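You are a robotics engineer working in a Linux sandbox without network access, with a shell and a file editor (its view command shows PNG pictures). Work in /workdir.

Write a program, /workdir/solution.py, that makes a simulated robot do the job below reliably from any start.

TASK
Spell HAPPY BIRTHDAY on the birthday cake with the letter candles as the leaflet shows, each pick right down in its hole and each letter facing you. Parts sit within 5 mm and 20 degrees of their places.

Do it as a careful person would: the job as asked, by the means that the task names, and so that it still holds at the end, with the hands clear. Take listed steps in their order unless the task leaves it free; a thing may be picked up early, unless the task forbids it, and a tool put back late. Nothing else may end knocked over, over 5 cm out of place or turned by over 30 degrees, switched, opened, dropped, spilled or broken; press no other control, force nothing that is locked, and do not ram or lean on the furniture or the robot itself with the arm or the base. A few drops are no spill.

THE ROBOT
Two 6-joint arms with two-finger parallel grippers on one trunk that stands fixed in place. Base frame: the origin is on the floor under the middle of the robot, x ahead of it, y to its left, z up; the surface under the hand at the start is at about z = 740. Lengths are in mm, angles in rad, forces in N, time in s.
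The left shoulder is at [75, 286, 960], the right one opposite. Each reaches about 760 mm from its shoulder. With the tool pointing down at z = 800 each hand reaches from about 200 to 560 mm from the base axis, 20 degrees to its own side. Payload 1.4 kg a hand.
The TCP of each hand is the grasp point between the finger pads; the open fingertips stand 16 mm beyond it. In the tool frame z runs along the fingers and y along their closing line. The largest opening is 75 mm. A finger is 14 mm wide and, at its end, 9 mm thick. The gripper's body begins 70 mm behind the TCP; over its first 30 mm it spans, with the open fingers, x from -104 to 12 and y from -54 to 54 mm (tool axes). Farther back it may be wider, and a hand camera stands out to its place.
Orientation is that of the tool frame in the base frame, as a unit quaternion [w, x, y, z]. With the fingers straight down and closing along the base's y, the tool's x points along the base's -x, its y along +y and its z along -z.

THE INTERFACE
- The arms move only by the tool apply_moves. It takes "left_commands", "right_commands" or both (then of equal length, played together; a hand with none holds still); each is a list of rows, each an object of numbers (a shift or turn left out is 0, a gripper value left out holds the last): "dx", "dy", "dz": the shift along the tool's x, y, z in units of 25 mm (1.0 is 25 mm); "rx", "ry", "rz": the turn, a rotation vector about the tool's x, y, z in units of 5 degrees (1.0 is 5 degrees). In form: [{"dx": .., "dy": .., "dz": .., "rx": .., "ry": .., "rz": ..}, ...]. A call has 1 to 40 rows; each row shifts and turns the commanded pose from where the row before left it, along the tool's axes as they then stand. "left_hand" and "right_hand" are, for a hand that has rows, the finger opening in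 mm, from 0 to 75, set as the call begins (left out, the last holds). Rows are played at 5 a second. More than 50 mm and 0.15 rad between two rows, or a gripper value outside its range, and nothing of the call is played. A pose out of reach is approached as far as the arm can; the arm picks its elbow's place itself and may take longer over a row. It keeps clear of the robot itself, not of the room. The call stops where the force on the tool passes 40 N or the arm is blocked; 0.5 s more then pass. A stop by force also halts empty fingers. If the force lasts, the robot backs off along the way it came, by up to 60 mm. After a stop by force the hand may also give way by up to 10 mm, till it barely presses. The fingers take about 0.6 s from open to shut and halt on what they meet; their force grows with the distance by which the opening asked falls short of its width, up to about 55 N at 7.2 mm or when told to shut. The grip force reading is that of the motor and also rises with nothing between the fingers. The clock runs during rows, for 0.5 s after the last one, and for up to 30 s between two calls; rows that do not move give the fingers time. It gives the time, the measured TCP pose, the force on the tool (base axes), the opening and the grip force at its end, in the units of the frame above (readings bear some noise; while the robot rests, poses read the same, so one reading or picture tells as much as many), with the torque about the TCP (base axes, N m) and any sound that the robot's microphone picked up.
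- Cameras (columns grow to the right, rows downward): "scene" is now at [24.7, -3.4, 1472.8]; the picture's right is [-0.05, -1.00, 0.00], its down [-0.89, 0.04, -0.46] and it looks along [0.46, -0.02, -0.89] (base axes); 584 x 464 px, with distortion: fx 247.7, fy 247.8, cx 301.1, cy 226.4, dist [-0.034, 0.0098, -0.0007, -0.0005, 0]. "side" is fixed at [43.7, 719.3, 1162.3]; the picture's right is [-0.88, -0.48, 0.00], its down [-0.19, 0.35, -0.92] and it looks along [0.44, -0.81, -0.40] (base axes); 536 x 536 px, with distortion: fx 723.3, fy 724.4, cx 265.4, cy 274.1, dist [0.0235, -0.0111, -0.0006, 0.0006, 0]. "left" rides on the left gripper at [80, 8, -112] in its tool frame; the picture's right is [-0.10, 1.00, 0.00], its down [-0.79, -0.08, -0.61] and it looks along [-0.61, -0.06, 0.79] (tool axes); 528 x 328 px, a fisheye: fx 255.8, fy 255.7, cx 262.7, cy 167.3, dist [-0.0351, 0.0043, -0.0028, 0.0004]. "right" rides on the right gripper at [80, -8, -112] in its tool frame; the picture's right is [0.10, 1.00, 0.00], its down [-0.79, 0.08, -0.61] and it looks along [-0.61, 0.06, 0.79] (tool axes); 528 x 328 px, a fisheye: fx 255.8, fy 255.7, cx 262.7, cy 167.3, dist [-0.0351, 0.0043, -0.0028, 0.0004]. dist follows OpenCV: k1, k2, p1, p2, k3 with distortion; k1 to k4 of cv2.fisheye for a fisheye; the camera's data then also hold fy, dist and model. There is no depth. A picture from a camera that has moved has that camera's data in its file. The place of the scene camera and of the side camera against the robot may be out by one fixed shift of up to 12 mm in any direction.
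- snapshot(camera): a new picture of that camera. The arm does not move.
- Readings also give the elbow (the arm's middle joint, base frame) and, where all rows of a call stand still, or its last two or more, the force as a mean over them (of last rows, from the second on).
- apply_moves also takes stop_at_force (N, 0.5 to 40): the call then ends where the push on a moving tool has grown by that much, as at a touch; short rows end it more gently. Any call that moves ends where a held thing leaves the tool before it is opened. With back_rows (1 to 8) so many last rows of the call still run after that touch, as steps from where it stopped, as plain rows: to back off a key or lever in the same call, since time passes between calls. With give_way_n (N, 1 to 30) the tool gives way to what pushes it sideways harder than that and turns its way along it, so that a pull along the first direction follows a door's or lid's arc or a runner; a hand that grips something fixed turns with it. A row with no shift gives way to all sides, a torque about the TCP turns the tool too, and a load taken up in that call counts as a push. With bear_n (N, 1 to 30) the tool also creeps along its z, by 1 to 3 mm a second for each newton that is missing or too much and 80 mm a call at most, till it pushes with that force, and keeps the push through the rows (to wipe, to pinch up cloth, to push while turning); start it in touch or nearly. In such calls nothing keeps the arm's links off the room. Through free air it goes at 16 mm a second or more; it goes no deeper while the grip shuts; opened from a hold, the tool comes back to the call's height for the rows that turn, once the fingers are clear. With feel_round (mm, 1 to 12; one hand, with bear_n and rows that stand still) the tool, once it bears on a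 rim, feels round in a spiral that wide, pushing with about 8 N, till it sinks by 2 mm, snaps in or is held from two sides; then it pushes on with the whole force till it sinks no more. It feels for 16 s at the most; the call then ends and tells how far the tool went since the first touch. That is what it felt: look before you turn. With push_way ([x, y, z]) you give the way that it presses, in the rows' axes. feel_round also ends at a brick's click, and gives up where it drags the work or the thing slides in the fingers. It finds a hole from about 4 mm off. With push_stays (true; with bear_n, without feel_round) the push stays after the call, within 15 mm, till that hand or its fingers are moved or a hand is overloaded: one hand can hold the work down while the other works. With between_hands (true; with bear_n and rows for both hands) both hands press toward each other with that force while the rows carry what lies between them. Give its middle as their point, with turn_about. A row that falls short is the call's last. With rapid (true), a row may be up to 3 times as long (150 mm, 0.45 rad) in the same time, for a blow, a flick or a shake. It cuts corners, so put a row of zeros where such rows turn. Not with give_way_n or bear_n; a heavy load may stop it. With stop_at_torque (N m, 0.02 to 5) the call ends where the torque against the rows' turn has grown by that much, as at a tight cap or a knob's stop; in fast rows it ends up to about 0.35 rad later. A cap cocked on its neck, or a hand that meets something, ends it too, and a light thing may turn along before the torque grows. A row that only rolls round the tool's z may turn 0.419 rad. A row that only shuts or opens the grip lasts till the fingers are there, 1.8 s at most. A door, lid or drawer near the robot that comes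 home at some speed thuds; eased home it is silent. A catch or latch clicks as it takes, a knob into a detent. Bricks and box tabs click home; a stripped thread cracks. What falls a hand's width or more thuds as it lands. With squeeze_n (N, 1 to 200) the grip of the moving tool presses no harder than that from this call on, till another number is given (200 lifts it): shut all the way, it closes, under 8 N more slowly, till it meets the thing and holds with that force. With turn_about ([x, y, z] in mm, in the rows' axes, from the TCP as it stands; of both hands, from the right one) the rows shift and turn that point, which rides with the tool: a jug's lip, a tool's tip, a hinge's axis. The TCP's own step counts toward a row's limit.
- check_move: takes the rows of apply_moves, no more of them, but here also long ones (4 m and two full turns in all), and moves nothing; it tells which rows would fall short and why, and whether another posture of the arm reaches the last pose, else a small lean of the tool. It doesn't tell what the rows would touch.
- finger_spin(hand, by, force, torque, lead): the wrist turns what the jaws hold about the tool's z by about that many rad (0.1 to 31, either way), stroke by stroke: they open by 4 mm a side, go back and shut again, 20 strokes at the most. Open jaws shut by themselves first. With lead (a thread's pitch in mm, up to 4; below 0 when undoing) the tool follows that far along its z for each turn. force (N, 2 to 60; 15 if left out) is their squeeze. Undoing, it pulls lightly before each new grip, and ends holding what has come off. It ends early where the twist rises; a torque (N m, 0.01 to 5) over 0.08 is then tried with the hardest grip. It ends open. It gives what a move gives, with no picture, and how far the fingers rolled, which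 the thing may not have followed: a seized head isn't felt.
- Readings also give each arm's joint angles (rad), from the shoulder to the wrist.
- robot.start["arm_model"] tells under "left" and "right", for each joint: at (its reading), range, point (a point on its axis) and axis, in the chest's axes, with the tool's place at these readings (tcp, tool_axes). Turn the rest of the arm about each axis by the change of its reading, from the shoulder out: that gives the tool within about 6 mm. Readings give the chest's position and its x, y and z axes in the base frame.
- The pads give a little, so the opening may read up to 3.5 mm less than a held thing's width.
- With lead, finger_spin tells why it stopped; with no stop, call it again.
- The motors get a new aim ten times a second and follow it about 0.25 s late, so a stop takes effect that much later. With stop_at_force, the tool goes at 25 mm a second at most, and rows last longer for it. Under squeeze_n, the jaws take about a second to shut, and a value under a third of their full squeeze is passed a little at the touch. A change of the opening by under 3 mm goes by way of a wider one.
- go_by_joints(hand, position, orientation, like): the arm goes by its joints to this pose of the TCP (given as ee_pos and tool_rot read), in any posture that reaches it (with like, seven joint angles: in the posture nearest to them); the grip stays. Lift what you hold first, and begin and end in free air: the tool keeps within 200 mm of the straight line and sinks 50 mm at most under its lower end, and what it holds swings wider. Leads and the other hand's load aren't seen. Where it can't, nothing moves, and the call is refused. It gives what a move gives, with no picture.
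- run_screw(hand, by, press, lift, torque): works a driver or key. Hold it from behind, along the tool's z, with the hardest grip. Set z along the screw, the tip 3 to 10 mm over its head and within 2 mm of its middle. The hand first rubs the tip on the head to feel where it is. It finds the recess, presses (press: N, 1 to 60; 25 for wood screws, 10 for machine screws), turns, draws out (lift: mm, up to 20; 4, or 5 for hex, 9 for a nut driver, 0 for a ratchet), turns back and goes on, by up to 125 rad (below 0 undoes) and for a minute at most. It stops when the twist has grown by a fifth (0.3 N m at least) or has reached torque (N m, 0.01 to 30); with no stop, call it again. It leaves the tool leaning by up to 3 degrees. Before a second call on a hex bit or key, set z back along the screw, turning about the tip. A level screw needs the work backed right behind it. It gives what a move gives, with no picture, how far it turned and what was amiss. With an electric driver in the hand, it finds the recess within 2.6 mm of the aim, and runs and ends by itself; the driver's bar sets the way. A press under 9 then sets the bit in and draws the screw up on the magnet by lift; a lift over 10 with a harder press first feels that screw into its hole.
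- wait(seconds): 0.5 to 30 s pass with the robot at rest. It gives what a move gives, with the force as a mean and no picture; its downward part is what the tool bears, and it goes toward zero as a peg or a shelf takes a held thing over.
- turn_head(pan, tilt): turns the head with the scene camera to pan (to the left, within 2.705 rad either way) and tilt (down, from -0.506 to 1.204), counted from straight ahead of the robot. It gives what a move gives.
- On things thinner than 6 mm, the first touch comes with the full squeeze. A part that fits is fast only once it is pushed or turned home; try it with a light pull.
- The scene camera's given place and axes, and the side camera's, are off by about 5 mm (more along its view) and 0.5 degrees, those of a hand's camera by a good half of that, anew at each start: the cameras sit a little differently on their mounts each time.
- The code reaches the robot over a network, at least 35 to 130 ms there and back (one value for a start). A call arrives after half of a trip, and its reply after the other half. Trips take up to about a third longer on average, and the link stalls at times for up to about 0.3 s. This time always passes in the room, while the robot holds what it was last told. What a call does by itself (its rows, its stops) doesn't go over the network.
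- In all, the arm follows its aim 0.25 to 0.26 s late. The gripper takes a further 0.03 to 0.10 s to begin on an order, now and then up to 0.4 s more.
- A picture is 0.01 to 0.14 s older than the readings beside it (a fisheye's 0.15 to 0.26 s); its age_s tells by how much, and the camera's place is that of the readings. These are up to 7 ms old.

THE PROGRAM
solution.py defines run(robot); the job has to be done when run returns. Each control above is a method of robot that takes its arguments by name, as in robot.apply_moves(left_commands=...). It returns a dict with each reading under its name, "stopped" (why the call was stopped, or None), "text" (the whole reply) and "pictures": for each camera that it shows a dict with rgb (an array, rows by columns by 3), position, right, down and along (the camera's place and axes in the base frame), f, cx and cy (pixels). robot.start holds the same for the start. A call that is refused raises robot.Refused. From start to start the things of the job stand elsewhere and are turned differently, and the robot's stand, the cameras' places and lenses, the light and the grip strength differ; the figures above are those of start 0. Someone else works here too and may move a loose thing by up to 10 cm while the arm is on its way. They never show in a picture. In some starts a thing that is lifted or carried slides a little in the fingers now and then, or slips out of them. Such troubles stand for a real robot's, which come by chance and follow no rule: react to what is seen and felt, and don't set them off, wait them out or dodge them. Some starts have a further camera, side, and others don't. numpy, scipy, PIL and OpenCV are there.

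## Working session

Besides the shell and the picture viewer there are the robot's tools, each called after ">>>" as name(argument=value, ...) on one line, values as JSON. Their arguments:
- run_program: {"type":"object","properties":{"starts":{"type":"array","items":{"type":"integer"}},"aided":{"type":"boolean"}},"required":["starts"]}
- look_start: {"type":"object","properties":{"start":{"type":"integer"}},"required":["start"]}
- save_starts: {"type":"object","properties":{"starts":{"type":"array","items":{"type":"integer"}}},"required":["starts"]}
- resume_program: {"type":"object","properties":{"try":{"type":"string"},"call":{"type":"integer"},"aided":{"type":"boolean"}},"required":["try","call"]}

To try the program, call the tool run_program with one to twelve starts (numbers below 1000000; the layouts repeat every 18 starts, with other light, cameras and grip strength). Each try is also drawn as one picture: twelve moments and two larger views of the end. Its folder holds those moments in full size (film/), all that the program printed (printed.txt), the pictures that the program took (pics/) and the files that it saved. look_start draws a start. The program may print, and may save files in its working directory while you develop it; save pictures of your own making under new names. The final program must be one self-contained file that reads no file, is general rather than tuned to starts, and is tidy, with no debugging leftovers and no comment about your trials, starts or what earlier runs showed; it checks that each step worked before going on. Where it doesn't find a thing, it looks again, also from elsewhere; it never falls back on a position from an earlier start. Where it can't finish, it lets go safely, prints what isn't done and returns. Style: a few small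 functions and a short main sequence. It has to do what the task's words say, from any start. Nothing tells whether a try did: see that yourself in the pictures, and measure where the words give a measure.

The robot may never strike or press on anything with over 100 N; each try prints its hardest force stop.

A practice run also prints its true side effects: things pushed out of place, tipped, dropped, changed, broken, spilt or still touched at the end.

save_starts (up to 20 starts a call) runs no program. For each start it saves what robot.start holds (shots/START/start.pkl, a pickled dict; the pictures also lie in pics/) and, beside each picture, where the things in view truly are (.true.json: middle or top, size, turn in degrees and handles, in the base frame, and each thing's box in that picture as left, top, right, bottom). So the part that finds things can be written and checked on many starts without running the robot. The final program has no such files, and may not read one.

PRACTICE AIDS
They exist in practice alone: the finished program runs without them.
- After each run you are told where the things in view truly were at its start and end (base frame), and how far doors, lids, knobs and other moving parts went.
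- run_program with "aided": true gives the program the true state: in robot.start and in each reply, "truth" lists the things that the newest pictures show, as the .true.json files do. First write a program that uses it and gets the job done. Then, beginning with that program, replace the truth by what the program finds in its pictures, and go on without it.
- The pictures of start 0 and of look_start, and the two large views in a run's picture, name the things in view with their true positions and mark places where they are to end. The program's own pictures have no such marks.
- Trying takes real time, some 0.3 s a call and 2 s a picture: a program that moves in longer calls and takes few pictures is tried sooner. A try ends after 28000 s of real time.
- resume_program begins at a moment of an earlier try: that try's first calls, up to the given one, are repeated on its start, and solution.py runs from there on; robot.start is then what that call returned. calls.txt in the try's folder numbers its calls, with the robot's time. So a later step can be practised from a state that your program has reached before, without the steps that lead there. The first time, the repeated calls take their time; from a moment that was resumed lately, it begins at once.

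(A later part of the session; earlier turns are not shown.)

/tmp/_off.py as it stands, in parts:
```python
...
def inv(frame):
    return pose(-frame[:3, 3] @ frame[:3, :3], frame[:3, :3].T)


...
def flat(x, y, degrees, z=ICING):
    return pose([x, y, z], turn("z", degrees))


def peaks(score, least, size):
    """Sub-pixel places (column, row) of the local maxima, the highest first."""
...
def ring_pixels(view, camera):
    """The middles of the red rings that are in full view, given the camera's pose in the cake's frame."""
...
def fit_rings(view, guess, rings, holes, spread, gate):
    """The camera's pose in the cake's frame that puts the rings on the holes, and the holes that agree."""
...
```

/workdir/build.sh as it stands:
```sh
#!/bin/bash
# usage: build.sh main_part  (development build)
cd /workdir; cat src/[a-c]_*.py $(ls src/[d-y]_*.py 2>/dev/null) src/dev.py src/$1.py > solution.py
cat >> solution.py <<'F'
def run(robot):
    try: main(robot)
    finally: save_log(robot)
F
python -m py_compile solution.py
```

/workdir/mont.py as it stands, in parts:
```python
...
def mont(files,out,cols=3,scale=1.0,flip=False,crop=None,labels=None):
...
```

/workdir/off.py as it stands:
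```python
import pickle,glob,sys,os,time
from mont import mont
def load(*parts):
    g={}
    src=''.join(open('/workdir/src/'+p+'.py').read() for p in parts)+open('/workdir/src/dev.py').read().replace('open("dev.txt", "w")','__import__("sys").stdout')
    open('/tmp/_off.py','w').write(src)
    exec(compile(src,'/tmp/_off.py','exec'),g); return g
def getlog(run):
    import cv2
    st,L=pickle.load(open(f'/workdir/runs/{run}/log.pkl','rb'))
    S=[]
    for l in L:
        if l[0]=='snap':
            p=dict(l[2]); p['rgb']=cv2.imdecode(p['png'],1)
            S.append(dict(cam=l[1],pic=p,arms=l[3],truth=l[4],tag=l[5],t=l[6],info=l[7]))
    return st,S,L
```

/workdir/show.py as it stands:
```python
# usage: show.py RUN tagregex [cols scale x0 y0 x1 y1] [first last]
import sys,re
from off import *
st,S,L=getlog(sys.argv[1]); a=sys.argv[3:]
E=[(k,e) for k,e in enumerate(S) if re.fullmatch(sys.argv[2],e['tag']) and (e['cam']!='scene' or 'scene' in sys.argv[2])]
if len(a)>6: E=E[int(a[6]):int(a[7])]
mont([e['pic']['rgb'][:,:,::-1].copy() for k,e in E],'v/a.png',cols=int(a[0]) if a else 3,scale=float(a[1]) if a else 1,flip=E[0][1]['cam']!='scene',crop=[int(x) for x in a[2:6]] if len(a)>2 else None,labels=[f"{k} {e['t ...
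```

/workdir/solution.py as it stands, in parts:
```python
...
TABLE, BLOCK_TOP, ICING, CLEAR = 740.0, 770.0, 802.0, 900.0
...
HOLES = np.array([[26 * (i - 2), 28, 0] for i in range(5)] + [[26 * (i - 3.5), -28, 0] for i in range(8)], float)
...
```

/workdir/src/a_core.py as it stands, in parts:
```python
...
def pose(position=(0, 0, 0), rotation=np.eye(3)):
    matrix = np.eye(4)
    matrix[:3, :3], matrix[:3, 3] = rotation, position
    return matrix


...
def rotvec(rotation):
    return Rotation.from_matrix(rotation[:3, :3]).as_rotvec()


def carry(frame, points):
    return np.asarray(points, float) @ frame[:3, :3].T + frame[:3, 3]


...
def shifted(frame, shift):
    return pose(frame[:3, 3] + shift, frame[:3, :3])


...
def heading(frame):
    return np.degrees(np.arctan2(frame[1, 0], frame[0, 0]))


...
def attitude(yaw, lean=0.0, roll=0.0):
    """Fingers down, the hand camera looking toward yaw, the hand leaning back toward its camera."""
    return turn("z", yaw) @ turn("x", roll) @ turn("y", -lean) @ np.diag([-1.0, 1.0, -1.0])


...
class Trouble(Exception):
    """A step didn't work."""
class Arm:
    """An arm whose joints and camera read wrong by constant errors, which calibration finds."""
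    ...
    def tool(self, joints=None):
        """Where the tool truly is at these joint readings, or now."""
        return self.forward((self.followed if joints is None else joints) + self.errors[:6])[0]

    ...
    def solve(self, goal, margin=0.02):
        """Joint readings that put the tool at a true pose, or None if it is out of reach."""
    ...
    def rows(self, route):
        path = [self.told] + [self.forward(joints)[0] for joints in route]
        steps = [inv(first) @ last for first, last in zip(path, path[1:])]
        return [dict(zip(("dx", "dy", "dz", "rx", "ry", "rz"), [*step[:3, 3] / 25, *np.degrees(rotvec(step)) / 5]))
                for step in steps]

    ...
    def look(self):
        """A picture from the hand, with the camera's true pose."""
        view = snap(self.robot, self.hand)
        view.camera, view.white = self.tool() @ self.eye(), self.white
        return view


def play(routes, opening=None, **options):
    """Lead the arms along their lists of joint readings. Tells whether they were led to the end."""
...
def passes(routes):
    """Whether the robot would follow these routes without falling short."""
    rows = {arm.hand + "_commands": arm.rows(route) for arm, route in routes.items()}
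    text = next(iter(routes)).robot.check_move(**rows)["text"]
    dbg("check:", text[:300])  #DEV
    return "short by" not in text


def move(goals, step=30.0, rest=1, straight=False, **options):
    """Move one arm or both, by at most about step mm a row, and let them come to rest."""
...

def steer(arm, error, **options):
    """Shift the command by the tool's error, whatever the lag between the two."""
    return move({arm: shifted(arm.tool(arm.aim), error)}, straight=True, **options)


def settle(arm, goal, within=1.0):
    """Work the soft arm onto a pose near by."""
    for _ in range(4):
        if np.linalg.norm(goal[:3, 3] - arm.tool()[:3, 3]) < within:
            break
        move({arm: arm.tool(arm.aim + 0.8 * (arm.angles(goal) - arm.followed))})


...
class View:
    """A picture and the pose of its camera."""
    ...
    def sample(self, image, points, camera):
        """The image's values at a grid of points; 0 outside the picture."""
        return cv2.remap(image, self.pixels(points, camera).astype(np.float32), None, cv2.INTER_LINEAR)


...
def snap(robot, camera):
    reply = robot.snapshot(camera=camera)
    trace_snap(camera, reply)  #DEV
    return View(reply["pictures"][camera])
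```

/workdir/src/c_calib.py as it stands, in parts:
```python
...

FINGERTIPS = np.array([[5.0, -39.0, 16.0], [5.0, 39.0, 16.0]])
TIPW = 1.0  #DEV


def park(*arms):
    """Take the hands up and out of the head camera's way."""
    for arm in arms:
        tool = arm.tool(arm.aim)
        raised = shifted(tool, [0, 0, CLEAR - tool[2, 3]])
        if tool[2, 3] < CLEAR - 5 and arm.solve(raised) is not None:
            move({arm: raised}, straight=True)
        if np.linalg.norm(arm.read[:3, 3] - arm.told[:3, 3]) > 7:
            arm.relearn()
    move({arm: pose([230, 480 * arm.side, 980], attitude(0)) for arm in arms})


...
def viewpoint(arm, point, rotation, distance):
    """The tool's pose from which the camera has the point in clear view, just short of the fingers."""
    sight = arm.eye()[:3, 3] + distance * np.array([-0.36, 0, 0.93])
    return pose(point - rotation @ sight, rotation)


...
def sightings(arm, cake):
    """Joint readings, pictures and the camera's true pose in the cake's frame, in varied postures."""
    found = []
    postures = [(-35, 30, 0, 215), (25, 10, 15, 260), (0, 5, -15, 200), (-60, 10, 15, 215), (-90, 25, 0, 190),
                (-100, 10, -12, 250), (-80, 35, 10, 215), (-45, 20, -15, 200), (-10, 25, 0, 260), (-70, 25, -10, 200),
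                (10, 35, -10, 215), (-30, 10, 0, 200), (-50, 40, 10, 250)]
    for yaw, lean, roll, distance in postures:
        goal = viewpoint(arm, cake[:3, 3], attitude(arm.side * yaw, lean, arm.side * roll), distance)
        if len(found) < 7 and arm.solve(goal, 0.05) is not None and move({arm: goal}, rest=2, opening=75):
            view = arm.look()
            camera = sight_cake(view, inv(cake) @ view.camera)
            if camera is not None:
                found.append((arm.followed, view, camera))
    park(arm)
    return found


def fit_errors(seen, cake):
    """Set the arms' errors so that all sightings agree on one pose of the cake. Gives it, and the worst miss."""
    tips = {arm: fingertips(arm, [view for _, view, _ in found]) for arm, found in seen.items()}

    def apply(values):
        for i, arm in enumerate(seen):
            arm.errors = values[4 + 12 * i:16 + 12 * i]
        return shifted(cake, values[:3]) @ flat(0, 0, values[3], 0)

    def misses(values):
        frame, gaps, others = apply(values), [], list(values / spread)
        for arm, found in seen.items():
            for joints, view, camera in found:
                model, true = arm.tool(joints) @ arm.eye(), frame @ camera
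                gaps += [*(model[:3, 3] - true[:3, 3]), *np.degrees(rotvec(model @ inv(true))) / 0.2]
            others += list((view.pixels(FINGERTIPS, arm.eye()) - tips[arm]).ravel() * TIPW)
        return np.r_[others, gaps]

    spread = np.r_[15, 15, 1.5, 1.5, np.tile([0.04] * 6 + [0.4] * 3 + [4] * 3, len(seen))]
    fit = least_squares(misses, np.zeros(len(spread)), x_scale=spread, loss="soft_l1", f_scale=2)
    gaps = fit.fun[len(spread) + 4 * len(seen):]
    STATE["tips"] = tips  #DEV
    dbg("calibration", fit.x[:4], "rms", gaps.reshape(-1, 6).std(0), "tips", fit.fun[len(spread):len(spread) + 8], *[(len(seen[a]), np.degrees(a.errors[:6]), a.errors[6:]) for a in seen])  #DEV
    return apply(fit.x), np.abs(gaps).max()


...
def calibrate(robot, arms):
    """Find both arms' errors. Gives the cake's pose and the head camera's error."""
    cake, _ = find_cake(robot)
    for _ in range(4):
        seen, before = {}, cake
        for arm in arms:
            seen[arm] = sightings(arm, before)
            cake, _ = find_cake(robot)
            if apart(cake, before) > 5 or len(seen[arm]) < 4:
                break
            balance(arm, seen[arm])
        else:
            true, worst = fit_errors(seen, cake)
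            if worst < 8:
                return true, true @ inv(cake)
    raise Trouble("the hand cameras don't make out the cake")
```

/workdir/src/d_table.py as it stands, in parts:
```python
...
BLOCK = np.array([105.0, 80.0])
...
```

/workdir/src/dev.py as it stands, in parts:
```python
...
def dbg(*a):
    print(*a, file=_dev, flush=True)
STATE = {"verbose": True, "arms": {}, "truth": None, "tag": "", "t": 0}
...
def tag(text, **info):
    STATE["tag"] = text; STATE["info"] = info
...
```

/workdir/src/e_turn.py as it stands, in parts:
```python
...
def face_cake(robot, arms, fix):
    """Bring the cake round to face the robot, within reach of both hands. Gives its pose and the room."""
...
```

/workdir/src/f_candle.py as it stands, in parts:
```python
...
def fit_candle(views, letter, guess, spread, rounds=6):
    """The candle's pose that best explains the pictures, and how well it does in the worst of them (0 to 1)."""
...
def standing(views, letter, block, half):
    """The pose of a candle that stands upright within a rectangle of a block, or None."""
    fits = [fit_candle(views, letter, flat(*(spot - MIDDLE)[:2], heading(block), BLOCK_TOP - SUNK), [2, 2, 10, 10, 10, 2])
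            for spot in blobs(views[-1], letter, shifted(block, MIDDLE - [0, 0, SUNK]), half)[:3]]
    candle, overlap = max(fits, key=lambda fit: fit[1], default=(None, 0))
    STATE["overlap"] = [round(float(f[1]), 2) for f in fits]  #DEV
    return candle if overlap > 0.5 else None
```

View /workdir/start0/pics/000_scene.png

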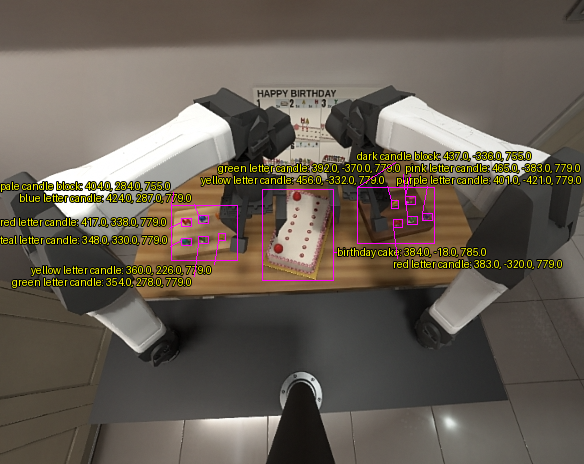

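```bash
cd /workdir && cat src/exp3.py; cat mont.py; cat runs/007_start16/dev.txt | cut -c1-220 | tail -70; ls runs/007_start16; cat shots/0/pics/*scene*.true.json | head -60
```

```text
def truth_now(robot):
    snap(robot,'scene'); return STATE['truth']
def main(robot):
    arms=L,R=[Arm(robot,h) for h in ('left','right')]
    park(*arms); tag('calib')
    cake,fix=calibrate(robot,arms)
    tag('scene'); T=truth_now(robot); dbg('cake',cake[:3,3],heading(cake),true_thing('cake')[:3,3])
    for arm in arms:
        C=[t for t in T if 'letter' in t['name'] and t['centre'][1]*arm.side>0]
        for t in C:
            for dyaw,lean in ((0,45),):
                g=viewpoint(arm,np.r_[t['centre'][:2],790],attitude(t['yaw']+90+dyaw,lean),135)
                g[2,3]=max(g[2,3],835)
                if arm.solve(g) is None: continue
                move({arm:g},rest=2,opening=75); tag('face',thing=t); arm.look()
        park(arm)
    arm=L
    for name,hole in (('red',0),('yellow',1)):
        t=[t for t in T if name+' letter' in t['name'] and t['centre'][1]>0][0]
        grip=pose([*t['centre'][:2],795],attitude(t['yaw'],20))
        move({arm:shifted(grip,[0,0,55])},opening=26); tag('above',thing=t); arm.look()
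        move({arm:grip},straight=True,step=12); settle(arm,grip); tag('at'); arm.look()
        move({arm:arm.tool(arm.aim)},rest=5,opening=0,squeeze_n=20); tag('shut'); arm.look()
        held=inv(arm.tool())@pose([*t['centre'][:2],750],turn('z',t['yaw']))
        steer(arm,[0,0,12],step=6); tag('lift1'); arm.look()
        steer(arm,[0,0,40],step=10); tag('lift2'); arm.look()
        steer(arm,[0,0,50]); 
        place=cake@pose(HOLES[hole])
        move({arm:shifted(place,[0,0,45])@inv(held)}); tag('over'); arm.look()
        for z in (15,3):
            g=shifted(place,[0,0,z])@inv(held); move({arm:g},straight=True,step=8); settle(arm,g,0.7); tag(f'z{z}'); arm.look()
        for k in range(4):
            steer(arm,[0,0,-7],step=3); tag(f'down{k}'); arm.look(); dbg('tip',(inv(place)@arm.tool()@held)[:3,3],[ (x['centre'],x['yaw'],x['tilt']) for x in STATE['truth'] if name+' letter' in x['name']])
        move({arm:arm.tool(arm.aim)},rest=3,opening=22); tag('open'); arm.look()
        steer(arm,[0,0,70],step=12); tag('up'); arm.look()
    park(arm)
import cv2, numpy as np, sys
def mont(files,out,cols=3,scale=1.0,flip=False,crop=None,labels=None):
    ims=[]
    for i,f in enumerate(files):
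        im=cv2.imread(f) if isinstance(f,str) else f
        if crop: im=im[crop[1]:crop[3],crop[0]:crop[2]]
        if flip: im=im[::-1,::-1]
        im=cv2.resize(im,None,fx=scale,fy=scale,interpolation=cv2.INTER_CUBIC)
        lab=labels[i] if labels else (f.split('/')[-1][:-4] if isinstance(f,str) else str(i))
        cv2.putText(im,lab,(3,14),0,0.5,(0,255,255),1)
        ims.append(im)
    h=max(i.shape[0] for i in ims); w=max(i.shape[1] for i in ims)
    rows=(len(ims)+cols-1)//cols
    M=np.zeros((rows*h,cols*w,3),np.uint8)
    for k,im in enumerate(ims): M[k//cols*h:k//cols*h+im.shape[0],k%cols*w:k%cols*w+im.shape[1]]=im
    cv2.imwrite(out,M)
    l 89.8 [349.9 352.  835.5] err [ 1.6 -0.4  0.2] [-0.  -0.1  0.3] F [ 1.1 -0.5  0.1] w 75.0 0.1 
    l 91.6 [416.4 354.8 834.5] err [-1.2  0.1 -0.8] [-0.2  0.1 -0.1] F [-1.6 -0.2  0.5] w 75.0 0.0 
    l 93.0 [417.3 354.9 896.5] err [-0.2  0.7 -3.9] [-0.2  0.4  0. ] F [-0.1 -0.7 -2.2] w 75.0 0.0 
    l 96.1 [231.2 479.5 979.4] err [ 1.2 -0.4 -0.7] [ 0.2 -0.2 -0.1] F [-1.7 -0.4 -0.7] w 75.0 0.1 
    r 100.0 [ 382.  -310.8  833.8] err [-0.4 -0.2 -1.1] [-0.   0.4  0.3] F [ 0.2 -0.1 -0.1] w 74.8 0.1 
    r 102.0 [ 454.8 -287.6  834.9] err [ 0.5 -0.4 -0.1] [ 0.3 -0.2 -0.1] F [-0.8 -0.5 -0.1] w 74.8 0.1 
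    r 104.6 [ 375.5 -411.8  833. ] err [-0.6  1.6 -1.8] [0.1 0.3 0.1] F [-2.7  0.8  1. ] w 74.8 0.0 
    r 106.7 [ 447.7 -392.8  835.8] err [-0.2 -0.7  0.8] [ 0.1 -0.6  0.1] F [-1.6  0.1 -0.3] w 74.8 0.1 
    r 109.4 [ 386.5 -258.1  834. ] err [-0.7 -0.6 -1.6] [-0.2  0.3  0.1] F [ 1.2  0.3 -1.5] w 74.8 0.1 
    r 111.7 [ 450.4 -340.2  834.7] err [ 0.1 -1.  -0.1] [ 0.1 -0.1  0. ] F [-0.4  0.   0.5] w 74.8 0.1 
    r 113.7 [ 377.4 -361.7  832.7] err [-1.2 -0.1 -2.5] [0.1 0.6 0.1] F [ 0.6  0.2 -0.1] w 74.8 0.0 
    r 115.2 [ 376.9 -360.5  896.5] err [-1.6  1.1 -3.3] [0.1 0.4 0.2] F [-0.4 -0.5 -4.4] w 74.8 0.1 
    r 118.0 [ 229.5 -479.6  979.6] err [-0.5 -0.3 -0.3] [ 0.  -0.2  0. ] F [-0.2  0.2  0.3] w 74.8 0.1 
    l 121.9 [407.1 361.7 850.6] err [-0.7  0.7  0.4] [ 0.1 -0.   0.4] F [0.5 0.7 0.3] w 25.6 0.0 
    l 124.2 [408.6 362.8 796.4] err [0.5 1.2 1.1] [ 0.1 -0.2  0.2] F [-0.1 -0.3  0.2] w 25.6 0.0 
    l 125.2 [407.5 360.5 794.4] err [0.  1.1 0.6] [0.2 0.  0.1] F [-1.7 -1.3 -0.3] w 25.6 0.1 
    l 128.4 [408.5 360.5 794.3] err [0.7 0.6 0.4] [ 0.1 -0.2  0. ] F [-1.4 -1.3  0.2] w 7.3 46.2 
    l 130.0 [408.2 360.5 803.3] err [ 0.3  0.6 -3. ] [ 0.  -0.2  0. ] F [ 0.3  0.5 -1.7] w 7.3 46.1 
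    l 132.3 [405.6 359.6 842.1] err [-1.5 -0.5 -3.6] [-0.1  0.5 -0.1] F [-0.2  0.1 -1.3] w 7.3 46.1 
    l 133.7 [407.1 359.2 892.8] err [ 0.3 -0.4 -2.7] [-0.   0.4 -0.1] F [0.2 0.7 0.1] w 7.3 46.3 
    l 138.1 [413.1  -4.9 890.6] err [-0.7  1.9  0.7] [-0.1  0.1  0.1] F [-1.6  0.2 -0.3] w 7.3 45.8 
    l 140.1 [415.7  -7.1 863.5] err [ 1.5 -1.   3.1] [-0.3 -0.2  0.1] F [1.  0.6 1.4] w 7.3 46.2 
    l 141.2 [413.6  -5.3 858.4] err [0.5 0.6 1. ] [-0.1 -0.1  0.3] F [-2.7  1.2 -0.7] w 7.3 45.6 
    l 142.2 [414.6  -6.  860.1] err [1.  0.8 1.2] [ 0.  -0.1  0.1] F [-1.6  1.3 -0.4] w 7.3 46.2 
    l 143.3 [414.4  -7.1 860.8] err [1.5 0.5 0.9] [-0.  -0.3  0.1] F [ 0.4 -0.6 -0.1] w 7.3 45.9 
    l 144.3 [413.5  -5.8 860. ] err [0.9 0.9 1.4] [ 0. -0. -0.] F [-1.1  0.3  0.7] w 7.3 45.9 
    l 145.7 [414.5  -6.6 849.8] err [ 0.1 -0.2  1.3] [-0.2 -0.2 -0.1] F [ 1.2 -0.6  0.9] w 7.3 46.0 
    l 146.8 [415.2  -7.2 849.9] err [ 0.7 -0.4  2.4] [-0.4 -0.2 -0.1] F [0.3 0.6 0.3] w 7.3 45.8 
    l 147.9 [413.5  -5.9 847.9] err [ 0.4 -0.6  2.1] [-0.4 -0.1 -0.2] F [-1.6  0.2 -0.1] w 7.3 45.8 
    l 148.9 [413.9  -6.1 847.6] err [0.3 0.2 1.4] [-0.3  0.1 -0.1] F [-2.8  0.8  0.1] w 7.3 46.1 
    l 149.9 [414.1  -6.9 846. ] err [ 0.4 -0.2 -0.7] [-0.1 -0.1 -0.2] F [ 2.1 -1.2  0.8] w 7.3 46.5 
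    l 151.6 [414.6  -6.9 845.5] err [ 0.5 -0.3  6.1] [-0.3 -0.1 -0.1] F [ 2.9 -0.8  3.1] w 7.3 46.1 
tip [0.3 0.5 0.2] [([371.0, -319.0, 779.0], -94.0, 2), ([420.0, -5.0, 829.0], -82.0, 2)]
    l 153.2 [414.9  -6.4 845.8] err [ 0.6  0.2 12.7] [-0.4 -0.3  0. ] F [-6.7  5.2  2.8] w 7.3 45.8 
tip [0.2 1.  0.5] [([371.0, -319.0, 779.0], -94.0, 2), ([420.0, -6.0, 829.0], -82.0, 2)]
    l 154.8 [414.3  -7.2 845.3] err [ 0.7 -0.3 19.6] [-0.5 -0.3  0. ] F [ 0.9 -0.3  8. ] w 7.3 45.9 
tip [0.9 0.4 0. ] [([371.0, -319.0, 779.0], -94.0, 2), ([420.0, -6.0, 829.0], -81.0, 2)]
    l 156.5 [415.1  -6.7 845.1] err [ 0.9 -0.2 26.2] [-0.6 -0.5  0.2] F [-0.9  0.5 10.2] w 7.3 46.1 
tip [ 0.6  1.3 -0.2] [([371.0, -319.0, 779.0], -94.0, 2), ([420.0, -6.0, 829.0], -81.0, 2)]
    l 158.3 [413.3  -6.5 821. ] err [0.  0.1 2.7] [-0.   0.2  0.1] F [ 2.  -0.3  0.5] w 22.6 0.0 
    l 160.9 [412.7  -5.8 883.9] err [-1.1  1.3 -5. ] [0.3 0.5 0. ] F [ 1.1  0.1 -0.1] w 22.6 0.0 
    l 164.6 [343.3 254.5 849.3] err [ 0.8 -0.6 -0.4] [0.4 0.1 0.3] F [1.  0.  0.2] w 26.6 0.1 
    l 166.9 [343.3 256.  798.4] err [1.4 1.  3.5] [ 0.4 -0.2  0.2] F [-0.3 -0.1  0.4] w 26.6 0.0 
    l 167.9 [341.2 255.4 794.4] err [0.4 0.8 1.9] [ 0.3  0.1 -0.1] F [-0.5 -1.2  1.2] w 26.6 0.2 
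    l 169.0 [342.4 254.6 793.3] err [0.9 0.6 0.2] [ 0.2 -0.1  0. ] F [ 0.4 -1.2 -0.9] w 26.6 0.0 
    l 170.0 [341.3 254.1 793.4] err [-0.1 -0.2 -1.1] [ 0.1 -0.2 -0.1] F [ 1.1 -0.8 -0.6] w 26.6 0.1 
    l 171.1 [339.9 254.8 794.2] err [-1.5  0.1 -1.1] [-0.1  0.1 -0.1] F [ 0.4 -0.2  0. ] w 26.6 0.1 
    l 174.3 [341.7 254.6 795.5] err [ 0.1 -0.3 -0. ] [-0.1  0.  -0.2] F [ 1.1 -0.5 -0.2] w 7.2 44.8 
    l 175.9 [341.3 255.3 804.4] err [-0.4  0.1 -3.1] [-0.   0.4 -0.2] F [ 1.7 -0.2 -0.7] w 7.2 44.2 
    l 178.2 [340.6 255.3 844.4] err [-0.5  0.1 -2.8] [-0.   0.4 -0.2] F [ 0.6 -0.2 -0.6] w 7.2 44.8 
    l 179.6 [339.9 255.4 895.4] err [-1.6  0.  -2.1] [-0.1  0.5 -0. ] F [-0.1  0.3  0. ] w 7.2 44.9 
    l 183.2 [415.1 -30.9 894.1] err [-1.3  1.1  2.9] [ 0.  -0.1 -0.1] F [-3.2  2.8 -1.1] w 7.2 44.3 
    l 185.3 [416.9 -32.6 865.3] err [ 0.9 -0.3  4. ] [-0.2 -0.3 -0. ] F [ 0.8 -0.1  0.9] w 7.2 44.2 
    l 186.4 [416.3 -32.  861.3] err [ 0.8 -0.2  3.1] [-0.3 -0.5 -0.1] F [ 1.  -0.7  1. ] w 7.2 44.0 
    l 187.8 [417.2 -32.8 852.2] err [ 1.1 -0.2  3.2] [-0.2 -0.3  0. ] F [ 0.  -0.3  1.2] w 7.2 44.8 
    l 188.8 [415.9 -31.8 849. ] err [ 0.4 -0.   1.8] [-0.2 -0.3 -0.1] F [ 2.  -1.   1.1] w 7.2 44.2 
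    l 189.9 [415.2 -32.5 849. ] err [0.2 0.4 1.6] [-0.2 -0.3 -0.1] F [-2.1  0.7 -0.5] w 7.2 44.4 
    l 190.9 [416.3 -32.1 849.7] err [0.2 0.  1.6] [-0.3 -0.3 -0. ] F [-1.8  1.6  0.1] w 7.2 44.6 
    l 192.5 [416.7 -32.4 848.6] err [ 0.8 -0.5  8. ] [-0.4 -0.2 -0.1] F [-1.2  1.4  2.2] w 7.2 44.4 
tip [0.2 0.5 2.2] [([422.0, -29.0, 829.0], -83.0, 0), ([439.0, -348.0, 779.0], -94.0, 2)]
    l 194.2 [417.  -32.8 848.7] err [ 0.7 -0.8 14.7] [-0.4 -0.4 -0. ] F [0.7 0.4 5.6] w 7.2 44.6 
tip [0.6 0.9 2.2] [([422.0, -29.0, 829.0], -83.0, 0), ([439.0, -348.0, 779.0], -94.0, 2)]
    l 195.8 [416.7 -32.5 847.8] err [ 1.  -0.7 21.3] [-0.6 -0.6  0.1] F [-0.5  0.1  6.7] w 7.2 44.5 
tip [0.5 0.7 1.3] [([422.0, -29.0, 829.0], -83.0, 0), ([439.0, -348.0, 779.0], -94.0, 2)]
    l 197.6 [417.2 -33.  847.8] err [ 1.3 -0.6 28.1] [-0.8 -0.7  0. ] F [-0.1  0.5  9.8] w 7.2 44.1 
tip [1.2 1.4 1.4] [([422.0, -29.0, 829.0], -83.0, 0), ([439.0, -348.0, 779.0], -94.0, 2)]
    l 199.4 [414.8 -30.9 821.7] err [-1.1  1.4  1.8] [-0.1  0.1  0.2] F [-1.1  0.7  1.3] w 22.3 0.1 
    l 202.1 [414.6 -30.6 885.8] err [-1.2  1.4 -3.3] [0.1 0.3 0.1] F [-6.9  4.8 -1.3] w 22.3 0.1 
    l 203.1 [414.9 -30.9 896. ] err [-0.8  1.3 -4. ] [0.1 0.3 0.1] F [-1.6  1.9 -1.3] w 22.3 0.0 
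    l 209.6 [231.4 480.3 978.4] err [ 1.   0.1 -1.7] [-0.3  0.1 -0. ] F [ 1.7  0.3 -0.1] w 22.3 0.0 
calls.txt
dev.txt
film
film.png
log.pkl
pics
printed.txt
solution.py
{"time_s": 0.0, "things": [{"name": "birthday cake", "centre": [384.0, -18.0, 785.0], "size": [270.0, 170.0, 90.0], "yaw": -19.0, "tilt": 0, "foot_top_z": [740.0, 830.0], "box": [262, 189, 333, 280]}, {"name": "red letter candle", "centre": [383.0, -320.0, 779.0], "size": [20.0, 8.0, 59.0], "yaw": -80.0, "tilt": 2, "foot_top_z": [750.0, 809.0], "box": [393, 219, 402, 227]}, {"name": "yellow letter candle", "centre": [360.0, 226.0, 779.0], "size": [20.0, 8.0, 59.0], "yaw": -83.0, "tilt": 2, "foot_top_z": [750.0, 809.0], "box": [218, 233, 225, 240]}, {"name": "blue letter candle", "centre": [424.0, 287.0, 779.0], "size": [20.0, 8.0, 59.0], "yaw": -83.0, "tilt": 2, "foot_top_z": [750.0, 809.0], "box": [198, 215, 208, 223]}, {"name": "blue letter candle", "centre": [447.0, -280.0, 779.0], "size": [20.0, 8.0, 59.0], "yaw": -80.0, "tilt": 2, "foot_top_z": [750.0, 809.0]}, {"name": "green letter candle", "centre": [354.0, 278.0, 779.0], "size": [20.0, 8.0, 59.0], "yaw": -83.0, "tilt": 2, "foot_top_z": [750.0, 809.0], "box": [198, 236, 208, 243]}, {"name": "orange letter candle", "centre": [431.0, 235.0, 779.0], "size": [20.0, 8.0, 59.0], "yaw": -83.0, "tilt": 2, "foot_top_z": [750.0, 809.0]}, {"name": "purple letter candle", "centre": [401.0, -421.0, 779.0], "size": [20.0, 8.0, 59.0], "yaw": -80.0, "tilt": 2, "foot_top_z": [750.0, 809.0], "box": [422, 213, 432, 220]}, {"name": "teal letter candle", "centre": [348.0, 330.0, 779.0], "size": [20.0, 8.0, 59.0], "yaw": -83.0, "tilt": 2, "foot_top_z": [750.0, 809.0], "box": [181, 238, 191, 245]}, {"name": "pink letter candle", "centre": [465.0, -383.0, 779.0], "size":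 [20.0, 8.0, 59.0], "yaw": -80.0, "tilt": 2, "foot_top_z": [750.0, 809.0], "box": [405, 196, 415, 204]}, {"name": "red letter candle", "centre": [417.0, 338.0, 779.0], "size": [20.0, 8.0, 59.0], "yaw": -83.0, "tilt": 2, "foot_top_z": [750.0, 809.0], "box": [181, 218, 191, 226]}, {"name": "brown letter candle", "centre": [374.0, -267.0, 779.0], "size": [20.0, 8.0, 59.0], "yaw": -80.0, "tilt": 1, "foot_top_z": [750.0, 809.0]}, {"name": "yellow letter candle", "centre": [456.0, -332.0, 779.0], "size": [20.0, 8.0, 59.0], "yaw": -80.0, "tilt": 2, "foot_top_z": [750.0, 809.0], "box": [391, 200, 398, 208]}, {"name": "green letter candle", "centre": [392.0, -370.0, 779.0], "size": [20.0, 8.0, 59.0], "yaw": -80.0, "tilt": 2, "foot_top_z": [750.0, 809.0], "box": [407, 216, 417, 224]}, {"name": "dark candle block", "centre": [437.0, -336.0, 755.0], "size": [210.0, 160.0, 30.0], "yaw": -80.0, "tilt": 0, "foot_top_z": [740.0, 770.0], "box": [357, 187, 434, 243]}, {"name": "pale candle block", "centre": [404.0, 284.0, 755.0], "size": [210.0, 160.0, 30.0], "yaw": -83.0, "tilt": 0, "foot_top_z": [740.0, 770.0], "box": [171, 205, 237, 260]}]}
```

```bash
cd /workdir && python show.py 007_start16 'above|at|shut|lift2|over|z15|z3|down1|up' 3 1 0 0 528 328 0 9
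```

```text
(no output)
```

View /workdir/v/a.png

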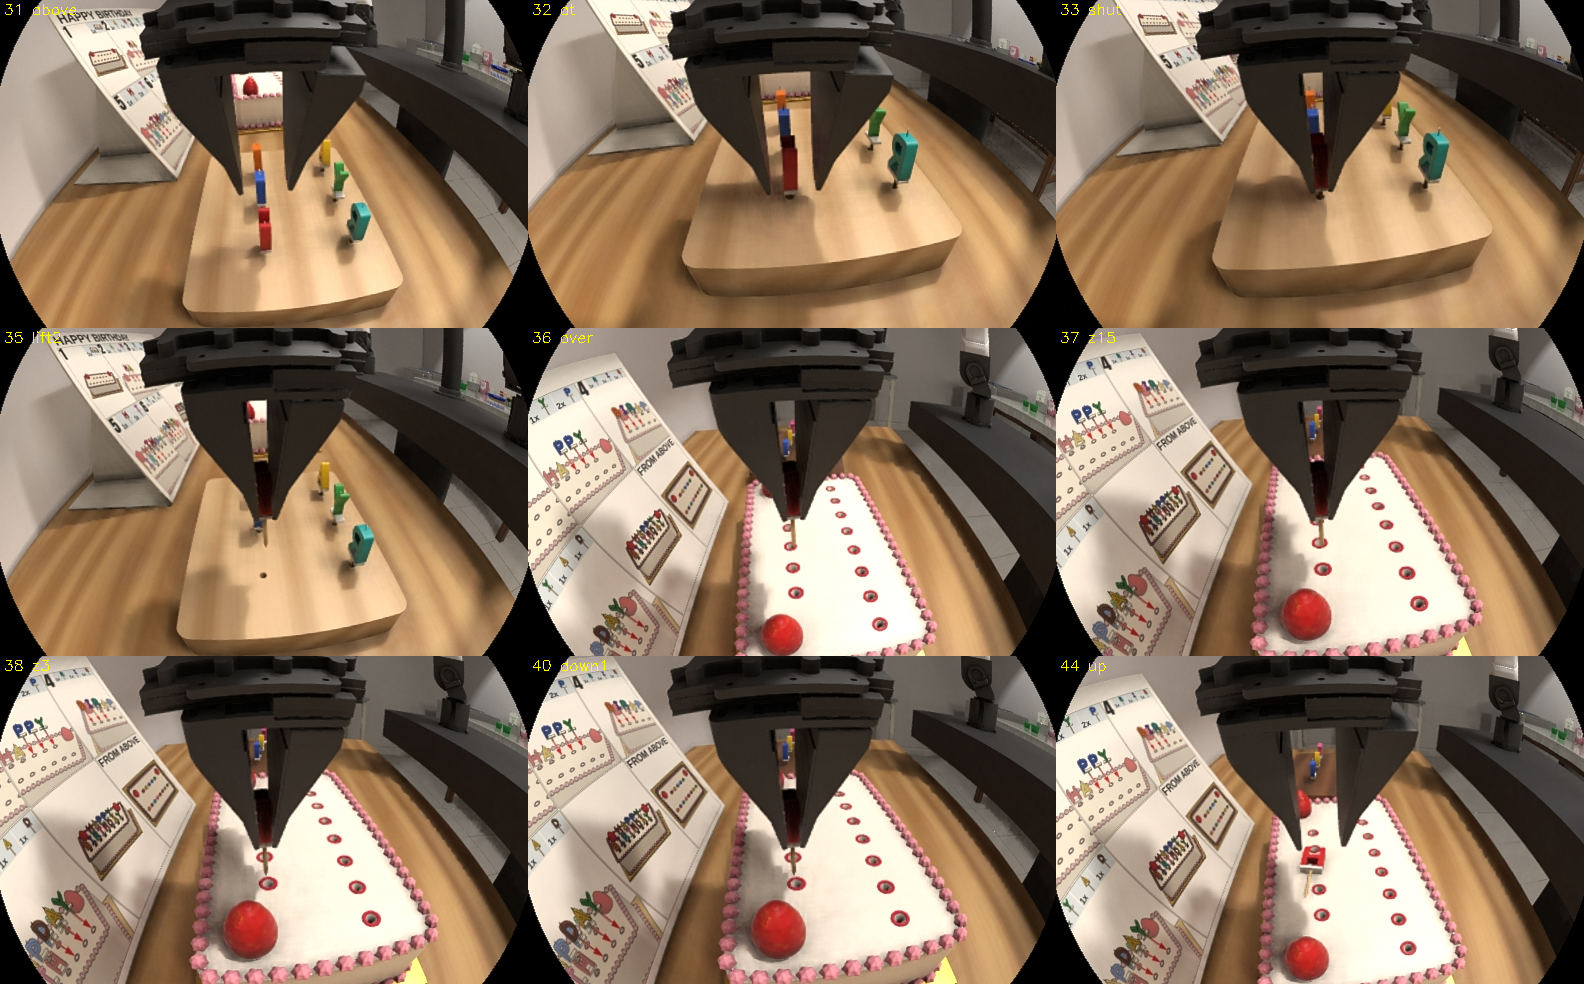

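```bash
cd /workdir && cat > an6.py <<'E'
from off import *
import numpy as np, cv2
g=load('a_core','b_cake','c_calib','d_table','e_turn','f_candle'); globals().update({k:v for k,v in g.items() if not k.startswith('__')})
st,S,L=getlog('007_start16')
ims=[]
for k,e in enumerate(S):
    if e['tag'] in('over','z15','z3','lift2'):
        v=View(e['pic']); a=e['arms']['left']
        held=inv(pose([0,0,45],attitude(0,20)))
        y,z=np.meshgrid(np.arange(-12,12.1,0.25),np.arange(35,-15,-0.25))
        P=carry(held,np.stack([0*y,y,z],-1))
        rgb=v.sample(v.rgb,P,a['eye']); s=v.sample(v.log[...,1]-v.log[...,2],P,a['eye']); s2=v.sample(v.log[...,0]-v.log[...,2],P,a['eye'])
        ims.append(np.vstack([rgb[:,:,::-1],cv2.cvtColor(np.uint8(np.clip(s*400,0,255)),cv2.COLOR_GRAY2BGR)]))
mont(ims,'v/a.png',cols=8,scale=1.6)
E
python an6.py
```

```text
(no output)
```

View /workdir/v/a.png

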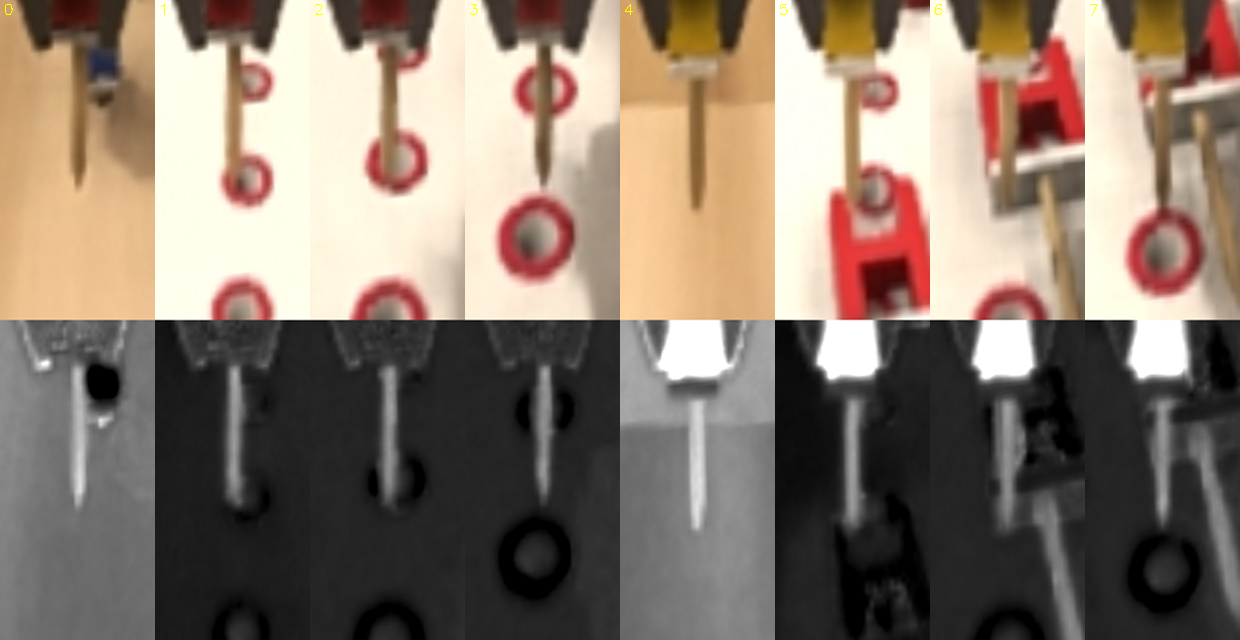

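```bash
cd /workdir && python - <<'E'
import re
p='src/c_calib.py'; s=open(p).read()
s=s.replace('''FINGERTIPS = np.array([[5.0, -39.0, 16.0], [5.0, 39.0, 16.0]])
TIPW = 1.0  #DEV
''','''FINGERTIPS = np.array([[5.0, -38.8, 16.0], [5.0, 38.8, 16.0]])
''').replace(" - tips[arm]).ravel() * TIPW)"," - tips[arm]).ravel())")
s=s.replace('''Gives it, and the worst miss."""''','''Gives it, and the sightings that do."""''')
s=s.replace('''    return apply(fit.x), np.abs(gaps).max()
''','''    worst = iter(np.abs(gaps).reshape(-1, 6).max(1))
    return apply(fit.x), {arm: [sighting for sighting in found if next(worst) < 6] for arm, found in seen.items()}
''')
s=s.replace('''            true, worst = fit_errors(seen, cake)
            if worst < 8:
                return true, true @ inv(cake)
''','''            _, seen = fit_errors(seen, cake)
            if min(map(len, seen.values())) >= 4:
                true, _ = fit_errors(seen, cake)
                return true, true @ inv(cake)
''')
s=s.replace('''    move({arm: pose([230, 480 * arm.side, 980], attitude(0)) for arm in arms})
''','''    goals = {arm: pose([230, 480 * arm.side, 980], attitude(0)) for arm in arms}
    if any(np.linalg.norm(arm.tool() - goal) > 10 for arm, goal in goals.items()):
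        move(goals)
''')
s=s.replace("if len(found) < 7 and arm.solve(goal, 0.05) is not None and move({arm: goal}, rest=2, opening=75):","if len(found) < 7 and reach(arm, goal, opening=75):")
open(p,'w').write(s)
p='src/a_core.py'; s=open(p).read()
s=s.replace('''    rows = {arm.hand + "_commands": arm.rows(route) for arm, route in routes.items()}
    text =''','''    rows = {}
    for arm, route in routes.items():
        legs = np.linspace([arm.aim] + route[:-1], route, min(40 // len(route), 6) + 1, axis=1)[:, 1:]
        rows[arm.hand + "_commands"] = arm.rows(legs.reshape(-1, 6))
    text =''').replace('''    dbg("check:", text[:300])  #DEV
''','''    if "short by" in text: dbg("check:", text[:300])  #DEV
''')
s=s.replace('''def steer(''','''def reach(arm, goal, **options):
    """Go to a pose, if the arm can."""
    joints = arm.solve(goal, 0.05)
    return joints is not None and passes({arm: [joints]}) and move({arm: goal}, rest=2, **options)


def steer(''')
open(p,'w').write(s)
E
cat > src/g_place.py <<'E'


# ---------------------------------------------------------------- taking a candle and putting it in

WORDS = "HAPPYBIRTHDAY"
GRIP = 47.0  # how far above the pick's point the fingers hold a letter


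def survey(arm, block):
    """A picture of the whole block from its front."""
    for yaw, lean in ((-30, 25), (-10, 25), (-50, 20), (-30, 10), (10, 15), (-60, 10), (-10, 40), (-70, 25)):
        rotation = attitude(heading(block) + 90 + arm.side * yaw, lean)
        if reach(arm, viewpoint(arm, carry(block, [0, -15, 20]), rotation, 235), opening=75):
            tag("survey", block=block)  #DEV
            return arm.look()
    raise Trouble(f"the {arm.hand} hand can't look at its block")


def plan_grip(arm, candle, seat):
    """The tool's pose at the grip, in the candle's frame. A skew grip spins the candle in its hole as it shuts."""
    for skew in (0, 15, -15, 30, -30, 45, -45):
        for lean in (20, 30, 12, 38):
            hold = pose([0, 0, GRIP], attitude(90 - 90 * arm.side, lean))
            grip = flat(0, 0, skew, 0) @ hold
            stops = [shifted(candle, [0, 0, 55]) @ grip, candle @ grip, shifted(candle, [0, 0, 100]) @ grip,
                     shifted(seat, [0, 0, 70]) @ hold, seat @ hold]
            route = [arm.solve(stop, 0.04) for stop in stops]
            if all(joints is not None for joints in route) and passes({arm: route}):
                dbg("grip", skew, lean)  #DEV
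                return grip, skew
    raise Trouble(f"the {arm.hand} hand can't reach the candle")


def squared(held):
    """A candle's pose in the tool's frame, once the fingers have squared it up between them."""
    back = np.array([0, np.sign(held[1, 1]), 0])
    up = held[:3, 2] * [1, 0, 1] / np.linalg.norm(held[[0, 2], 2])
    return pose(carry(held, MIDDLE) * [1, 0, 1], np.transpose([np.cross(back, up), back, up])) @ pose(-MIDDLE)


def take(arm, letter, candle, front, seat):
    """Grip a standing candle and draw it out. Gives its pose in the tool's frame."""
    grip, skew = plan_grip(arm, candle, seat)
    move({arm: shifted(candle, [0, 0, 55]) @ grip}, rest=2, opening=26 + abs(skew) / 4)
    tag("above", letter=letter, candle=candle)  #DEV
    above = arm.look()
    candle, overlap = fit_candle([front, above], letter, candle, [1, 1, 3, 6, 6, 6])
    dbg("fit above", candle[:3, 3], round(heading(candle)), round(overlap, 2))  #DEV
    candle = flat(*candle[:2, 3], heading(candle), candle[2, 3])
    move({arm: candle @ grip}, straight=True, step=12)
    settle(arm, candle @ grip, 1.5)
    tag("at", letter=letter, candle=candle)  #DEV
    candle, overlap = fit_candle([above, arm.look()], letter, candle, [1, 1, 2, 2, 2, 2])
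    dbg("fit at", candle[:3, 3], round(heading(candle)), round(overlap, 2))  #DEV
    settle(arm, candle @ grip, 2)
    play({arm: [arm.aim] * 5}, opening=0, squeeze_n=20)
    held = squared(inv(arm.tool()) @ candle @ flat(0, 0, skew, 0))
    steer(arm, [0, 0, 30], step=8, rest=0) and steer(arm, [0, 0, CLEAR - arm.tool(arm.aim)[2, 3]])
    return held


def find_tip(arm, view, held):
    """The candle's pose in the tool's frame, slid along its pick to where the picture shows the point; or None."""
    step = 0.25
    y, z = np.meshgrid(np.arange(-12, 12.1, step), np.arange(-25, 28, step))
    tan = view.sample(np.clip(view.log[..., 1] - view.log[..., 2], -0.1, 0.7), carry(held, np.stack([0 * y, y, z], -1)), arm.eye())
    y, z = np.meshgrid(np.arange(-3.5, 3.6, step), np.arange(-7, 11, step))
    pick = cv2.GaussianBlur(np.float32(np.abs(y) < 1.3 * np.clip(z / 5, -1, 1)), (0, 0), 0.6 / step)
    likeness = cv2.matchTemplate(tan, pick, cv2.TM_CCOEFF_NORMED)
    spots = peaks(likeness, 0.6, 9)
    STATE["tip"] = likeness.max()  #DEV
    return np.r_[0, spots[0] * step + [3.5 - 12, 7 - 25]] if len(spots) else None


def along_sight(arm, held, tip):
    """The candle's pose in the tool's frame with its point moved the shortest way onto the line of sight to tip."""
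    eye = arm.eye()[:3, 3]
    ray = carry(held, tip) - eye
    return pose(eye + ray * (ray @ (held[:3, 3] - eye)) / (ray @ ray), held[:3, :3])


def check_cake(view, cake, free):
    """The cake's pose by the rings of its free holes."""
    guess = inv(cake) @ view.camera
    camera, matched = fit_rings(view, guess, ring_pixels(view, guess), HOLES[free], np.array([0.3, 0.3, 0.5, 3, 3, 2]), 9)
    dbg("rings", len(matched), (camera - guess)[:3, 3], np.degrees(rotvec(camera @ inv(guess))))  #DEV
    return view.camera @ inv(camera)


def put(arm, letter, held, cake, hole):
    """Put the held candle into a hole."""
    x, y, _ = HOLES[hole]
    free = np.arange(hole, len(HOLES))
    for stop, name in (([np.clip(x, -55, 55), 0, 50], "station"), ([x, y - 20 * np.sign(y), 12], "aisle")):
        move({arm: cake @ pose(stop) @ inv(held)}, rest=2, straight=name == "aisle", step=30 if name == "station" else 15)
        tag(name, letter=letter, held=held, cake=cake)  #DEV
        view = arm.look()
        cake = check_cake(view, cake, free)
        tip = find_tip(arm, view, held)
        dbg("tip", tip, round(STATE["tip"], 2))  #DEV
        if tip is not None:
            held = along_sight(arm, held, tip)
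    mouth = cake @ pose(HOLES[hole])
    def tip_now():  #DEV
        return (inv(mouth) @ arm.tool() @ held)[:3, 3]  #DEV
    for attempt in range(3):
        goal = shifted(mouth, [0, 0, 7]) @ inv(held)
        move({arm: goal}, straight=True, step=10)
        settle(arm, goal, 1.0)
        dbg("hover", tip_now())  #DEV
        for z in (1, -6, -13):
            steer(arm, np.r_[(mouth - arm.tool() @ held)[:2, 3] * (0.7 if z > -7 else 0), -7], step=4)
            dbg("down", z, tip_now())  #DEV
        if tip_now()[2] < -6:
            break
        tag("miss", letter=letter, held=held, cake=cake); arm.look()  #DEV
        eye = arm.tool() @ arm.eye()
        ray = (arm.tool() @ held)[:3, 3] - eye[:3, 3]
        point = eye[:3, 3] + ray * ((mouth[:3, 3] - eye[:3, 3]) @ mouth[:3, 2]) / (ray @ mouth[:3, 2])
        held = pose(carry(inv(arm.tool()), point), held[:3, :3])
    for k in range(4):
        steer(arm, [0, 0, -7], step=4)
        tag("push", letter=letter, held=held, cake=cake); arm.look()  #DEV
        dbg("push", tip_now(), nearest(letter, mouth))  #DEV
    move({arm: arm.tool()}, rest=2)
    play({arm: [arm.aim] * 3}, opening=20)
    steer(arm, [0, 0, 30], step=10, rest=0) and steer(arm, [0, 0, CLEAR - arm.tool(arm.aim)[2, 3]])
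    tag("up", letter=letter, cake=cake); arm.look()  #DEV
    dbg("placed", nearest(letter, mouth))  #DEV
    return cake
E
cat >> src/dev.py <<'E'
COLOUR = dict(H="red", A="yellow", P="blue", Y="green", B="orange", I="purple", R="teal", T="pink", D="brown")
def nearest(letter, frame):
    ts = [t for t in STATE["truth"] or [] if COLOUR[letter] + " letter" in t["name"]]
    if not ts: return None
    t = min(ts, key=lambda t: np.linalg.norm(t["centre"] - frame[:3, 3]))
    return t["centre"], t["yaw"], t["tilt"]
E
cat > src/exp6.py <<'E'
def main(robot):
    arms=L,R=[Arm(robot,h) for h in ('left','right')]
    STATE['verbose']=False
    park(*arms); tag('calib')
    cake,fix=calibrate(robot,arms)
    tag('turn',fix=fix)
    cake,room=face_cake(robot,arms,fix)
    STATE['verbose']=True
    for hole,letter in enumerate(WORDS):
        k=int("LLLRLLRLRRRRR"[hole]=="R"); arm=arms[k]; park(arms[1-k])
        dbg('=====',hole,letter)
        front=survey(arm,room.blocks[k])
        candle=standing([front],letter,room.blocks[k],BLOCK)
        dbg('standing',STATE['overlap'],None if candle is None else (candle[:3,3],round(heading(candle)),nearest(letter,candle)))
        if candle is None: continue
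        held=take(arm,letter,candle,front,cake@pose(HOLES[hole]-[0,0,SUNK]))
        cake=put(arm,letter,held,cake,hole)
    park(*arms); tag('scene'); snap(robot,'scene')
E
./build.sh exp6 && echo ok
```

```text
ok
```

>>> run_program(starts=[16], aided=true)

```text
start 16: the program ran to its end; ended at 728 s after 544 calls; force stops 0; side effects: none; picture: runs/010_start16/film.png
truly, at the start (base frame, mm): birthday cake middle [398.0, -52.0, 785.0], turned -83.0 degrees; red letter candle middle [371.0, -319.0, 779.0], turned -94.0 degrees; yellow letter candle middle [342.0, 255.0, 779.0], turned -88.0 degrees; blue letter candle middle [410.0, 309.0, 779.0], turned -88.0 degrees; blue letter candle middle [443.0, -296.0, 779.0], turned -94.0 degrees; green letter candle middle [340.0, 307.0, 779.0], turned -88.0 degrees; orange letter candle middle [413.0, 257.0, 779.0], turned -88.0 degrees; purple letter candle middle [364.0, -422.0, 779.0], turned -94.0 degrees; teal letter candle middle [339.0, 359.0, 779.0], turned -88.0 degrees; pink letter candle middle [436.0, -400.0, 779.0], turned -94.0 degrees; red letter candle middle [408.0, 361.0, 779.0], turned -88.0 degrees; brown letter candle middle [375.0, -266.0, 779.0], turned -94.0 degrees; yellow letter candle middle [439.0, -348.0, 779.0], turned -94.0 degrees; green letter candle middle [367.0, -370.0, 779.0], turned -94.0 degrees; dark candle block middle [420.0, -348.0, 755.0], turned -94.0 degrees; pale candle block middle [391.0, 308.0, 755.0], turned -88.0 degrees
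truly, at the end (base frame, mm): birthday cake middle [398.0, 20.0, 785.0], turned -89.0 degrees; red letter candle middle [368.0, 6.0, 807.0], turned -89.0 degrees; yellow letter candle middle [425.0, 48.0, 807.0], turned -89.0 degrees; blue letter candle middle [425.0, 22.0, 807.0], turned -89.0 degrees; blue letter candle middle [425.0, -5.0, 807.0], turned -89.0 degrees; green letter candle middle [425.0, -32.0, 807.0], turned -90.0 degrees; orange letter candle middle [367.0, 113.0, 807.0], turned -89.0 degrees; purple letter candle middle [361.0, 53.0, 804.0], turned 157.0 degrees; teal letter candle middle [367.0, 60.0, 807.0], turned -89.0 degrees; pink letter candle middle [367.0, 34.0, 807.0], turned -90.0 degrees; red letter candle middle [425.0, 74.0, 807.0], turned -89.0 degrees; brown letter candle middle [375.0, -266.0, 779.0], turned -94.0 degrees; yellow letter candle middle [368.0, -45.0, 807.0], turned -89.0 degrees; green letter candle middle [369.0, -72.0, 807.0], turned -90.0 degrees; dark candle block middle [420.0, -348.0, 755.0], turned -94.0 degrees; pale candle block middle [390.0, 308.0, 755.0], turned -88.0 degrees
```

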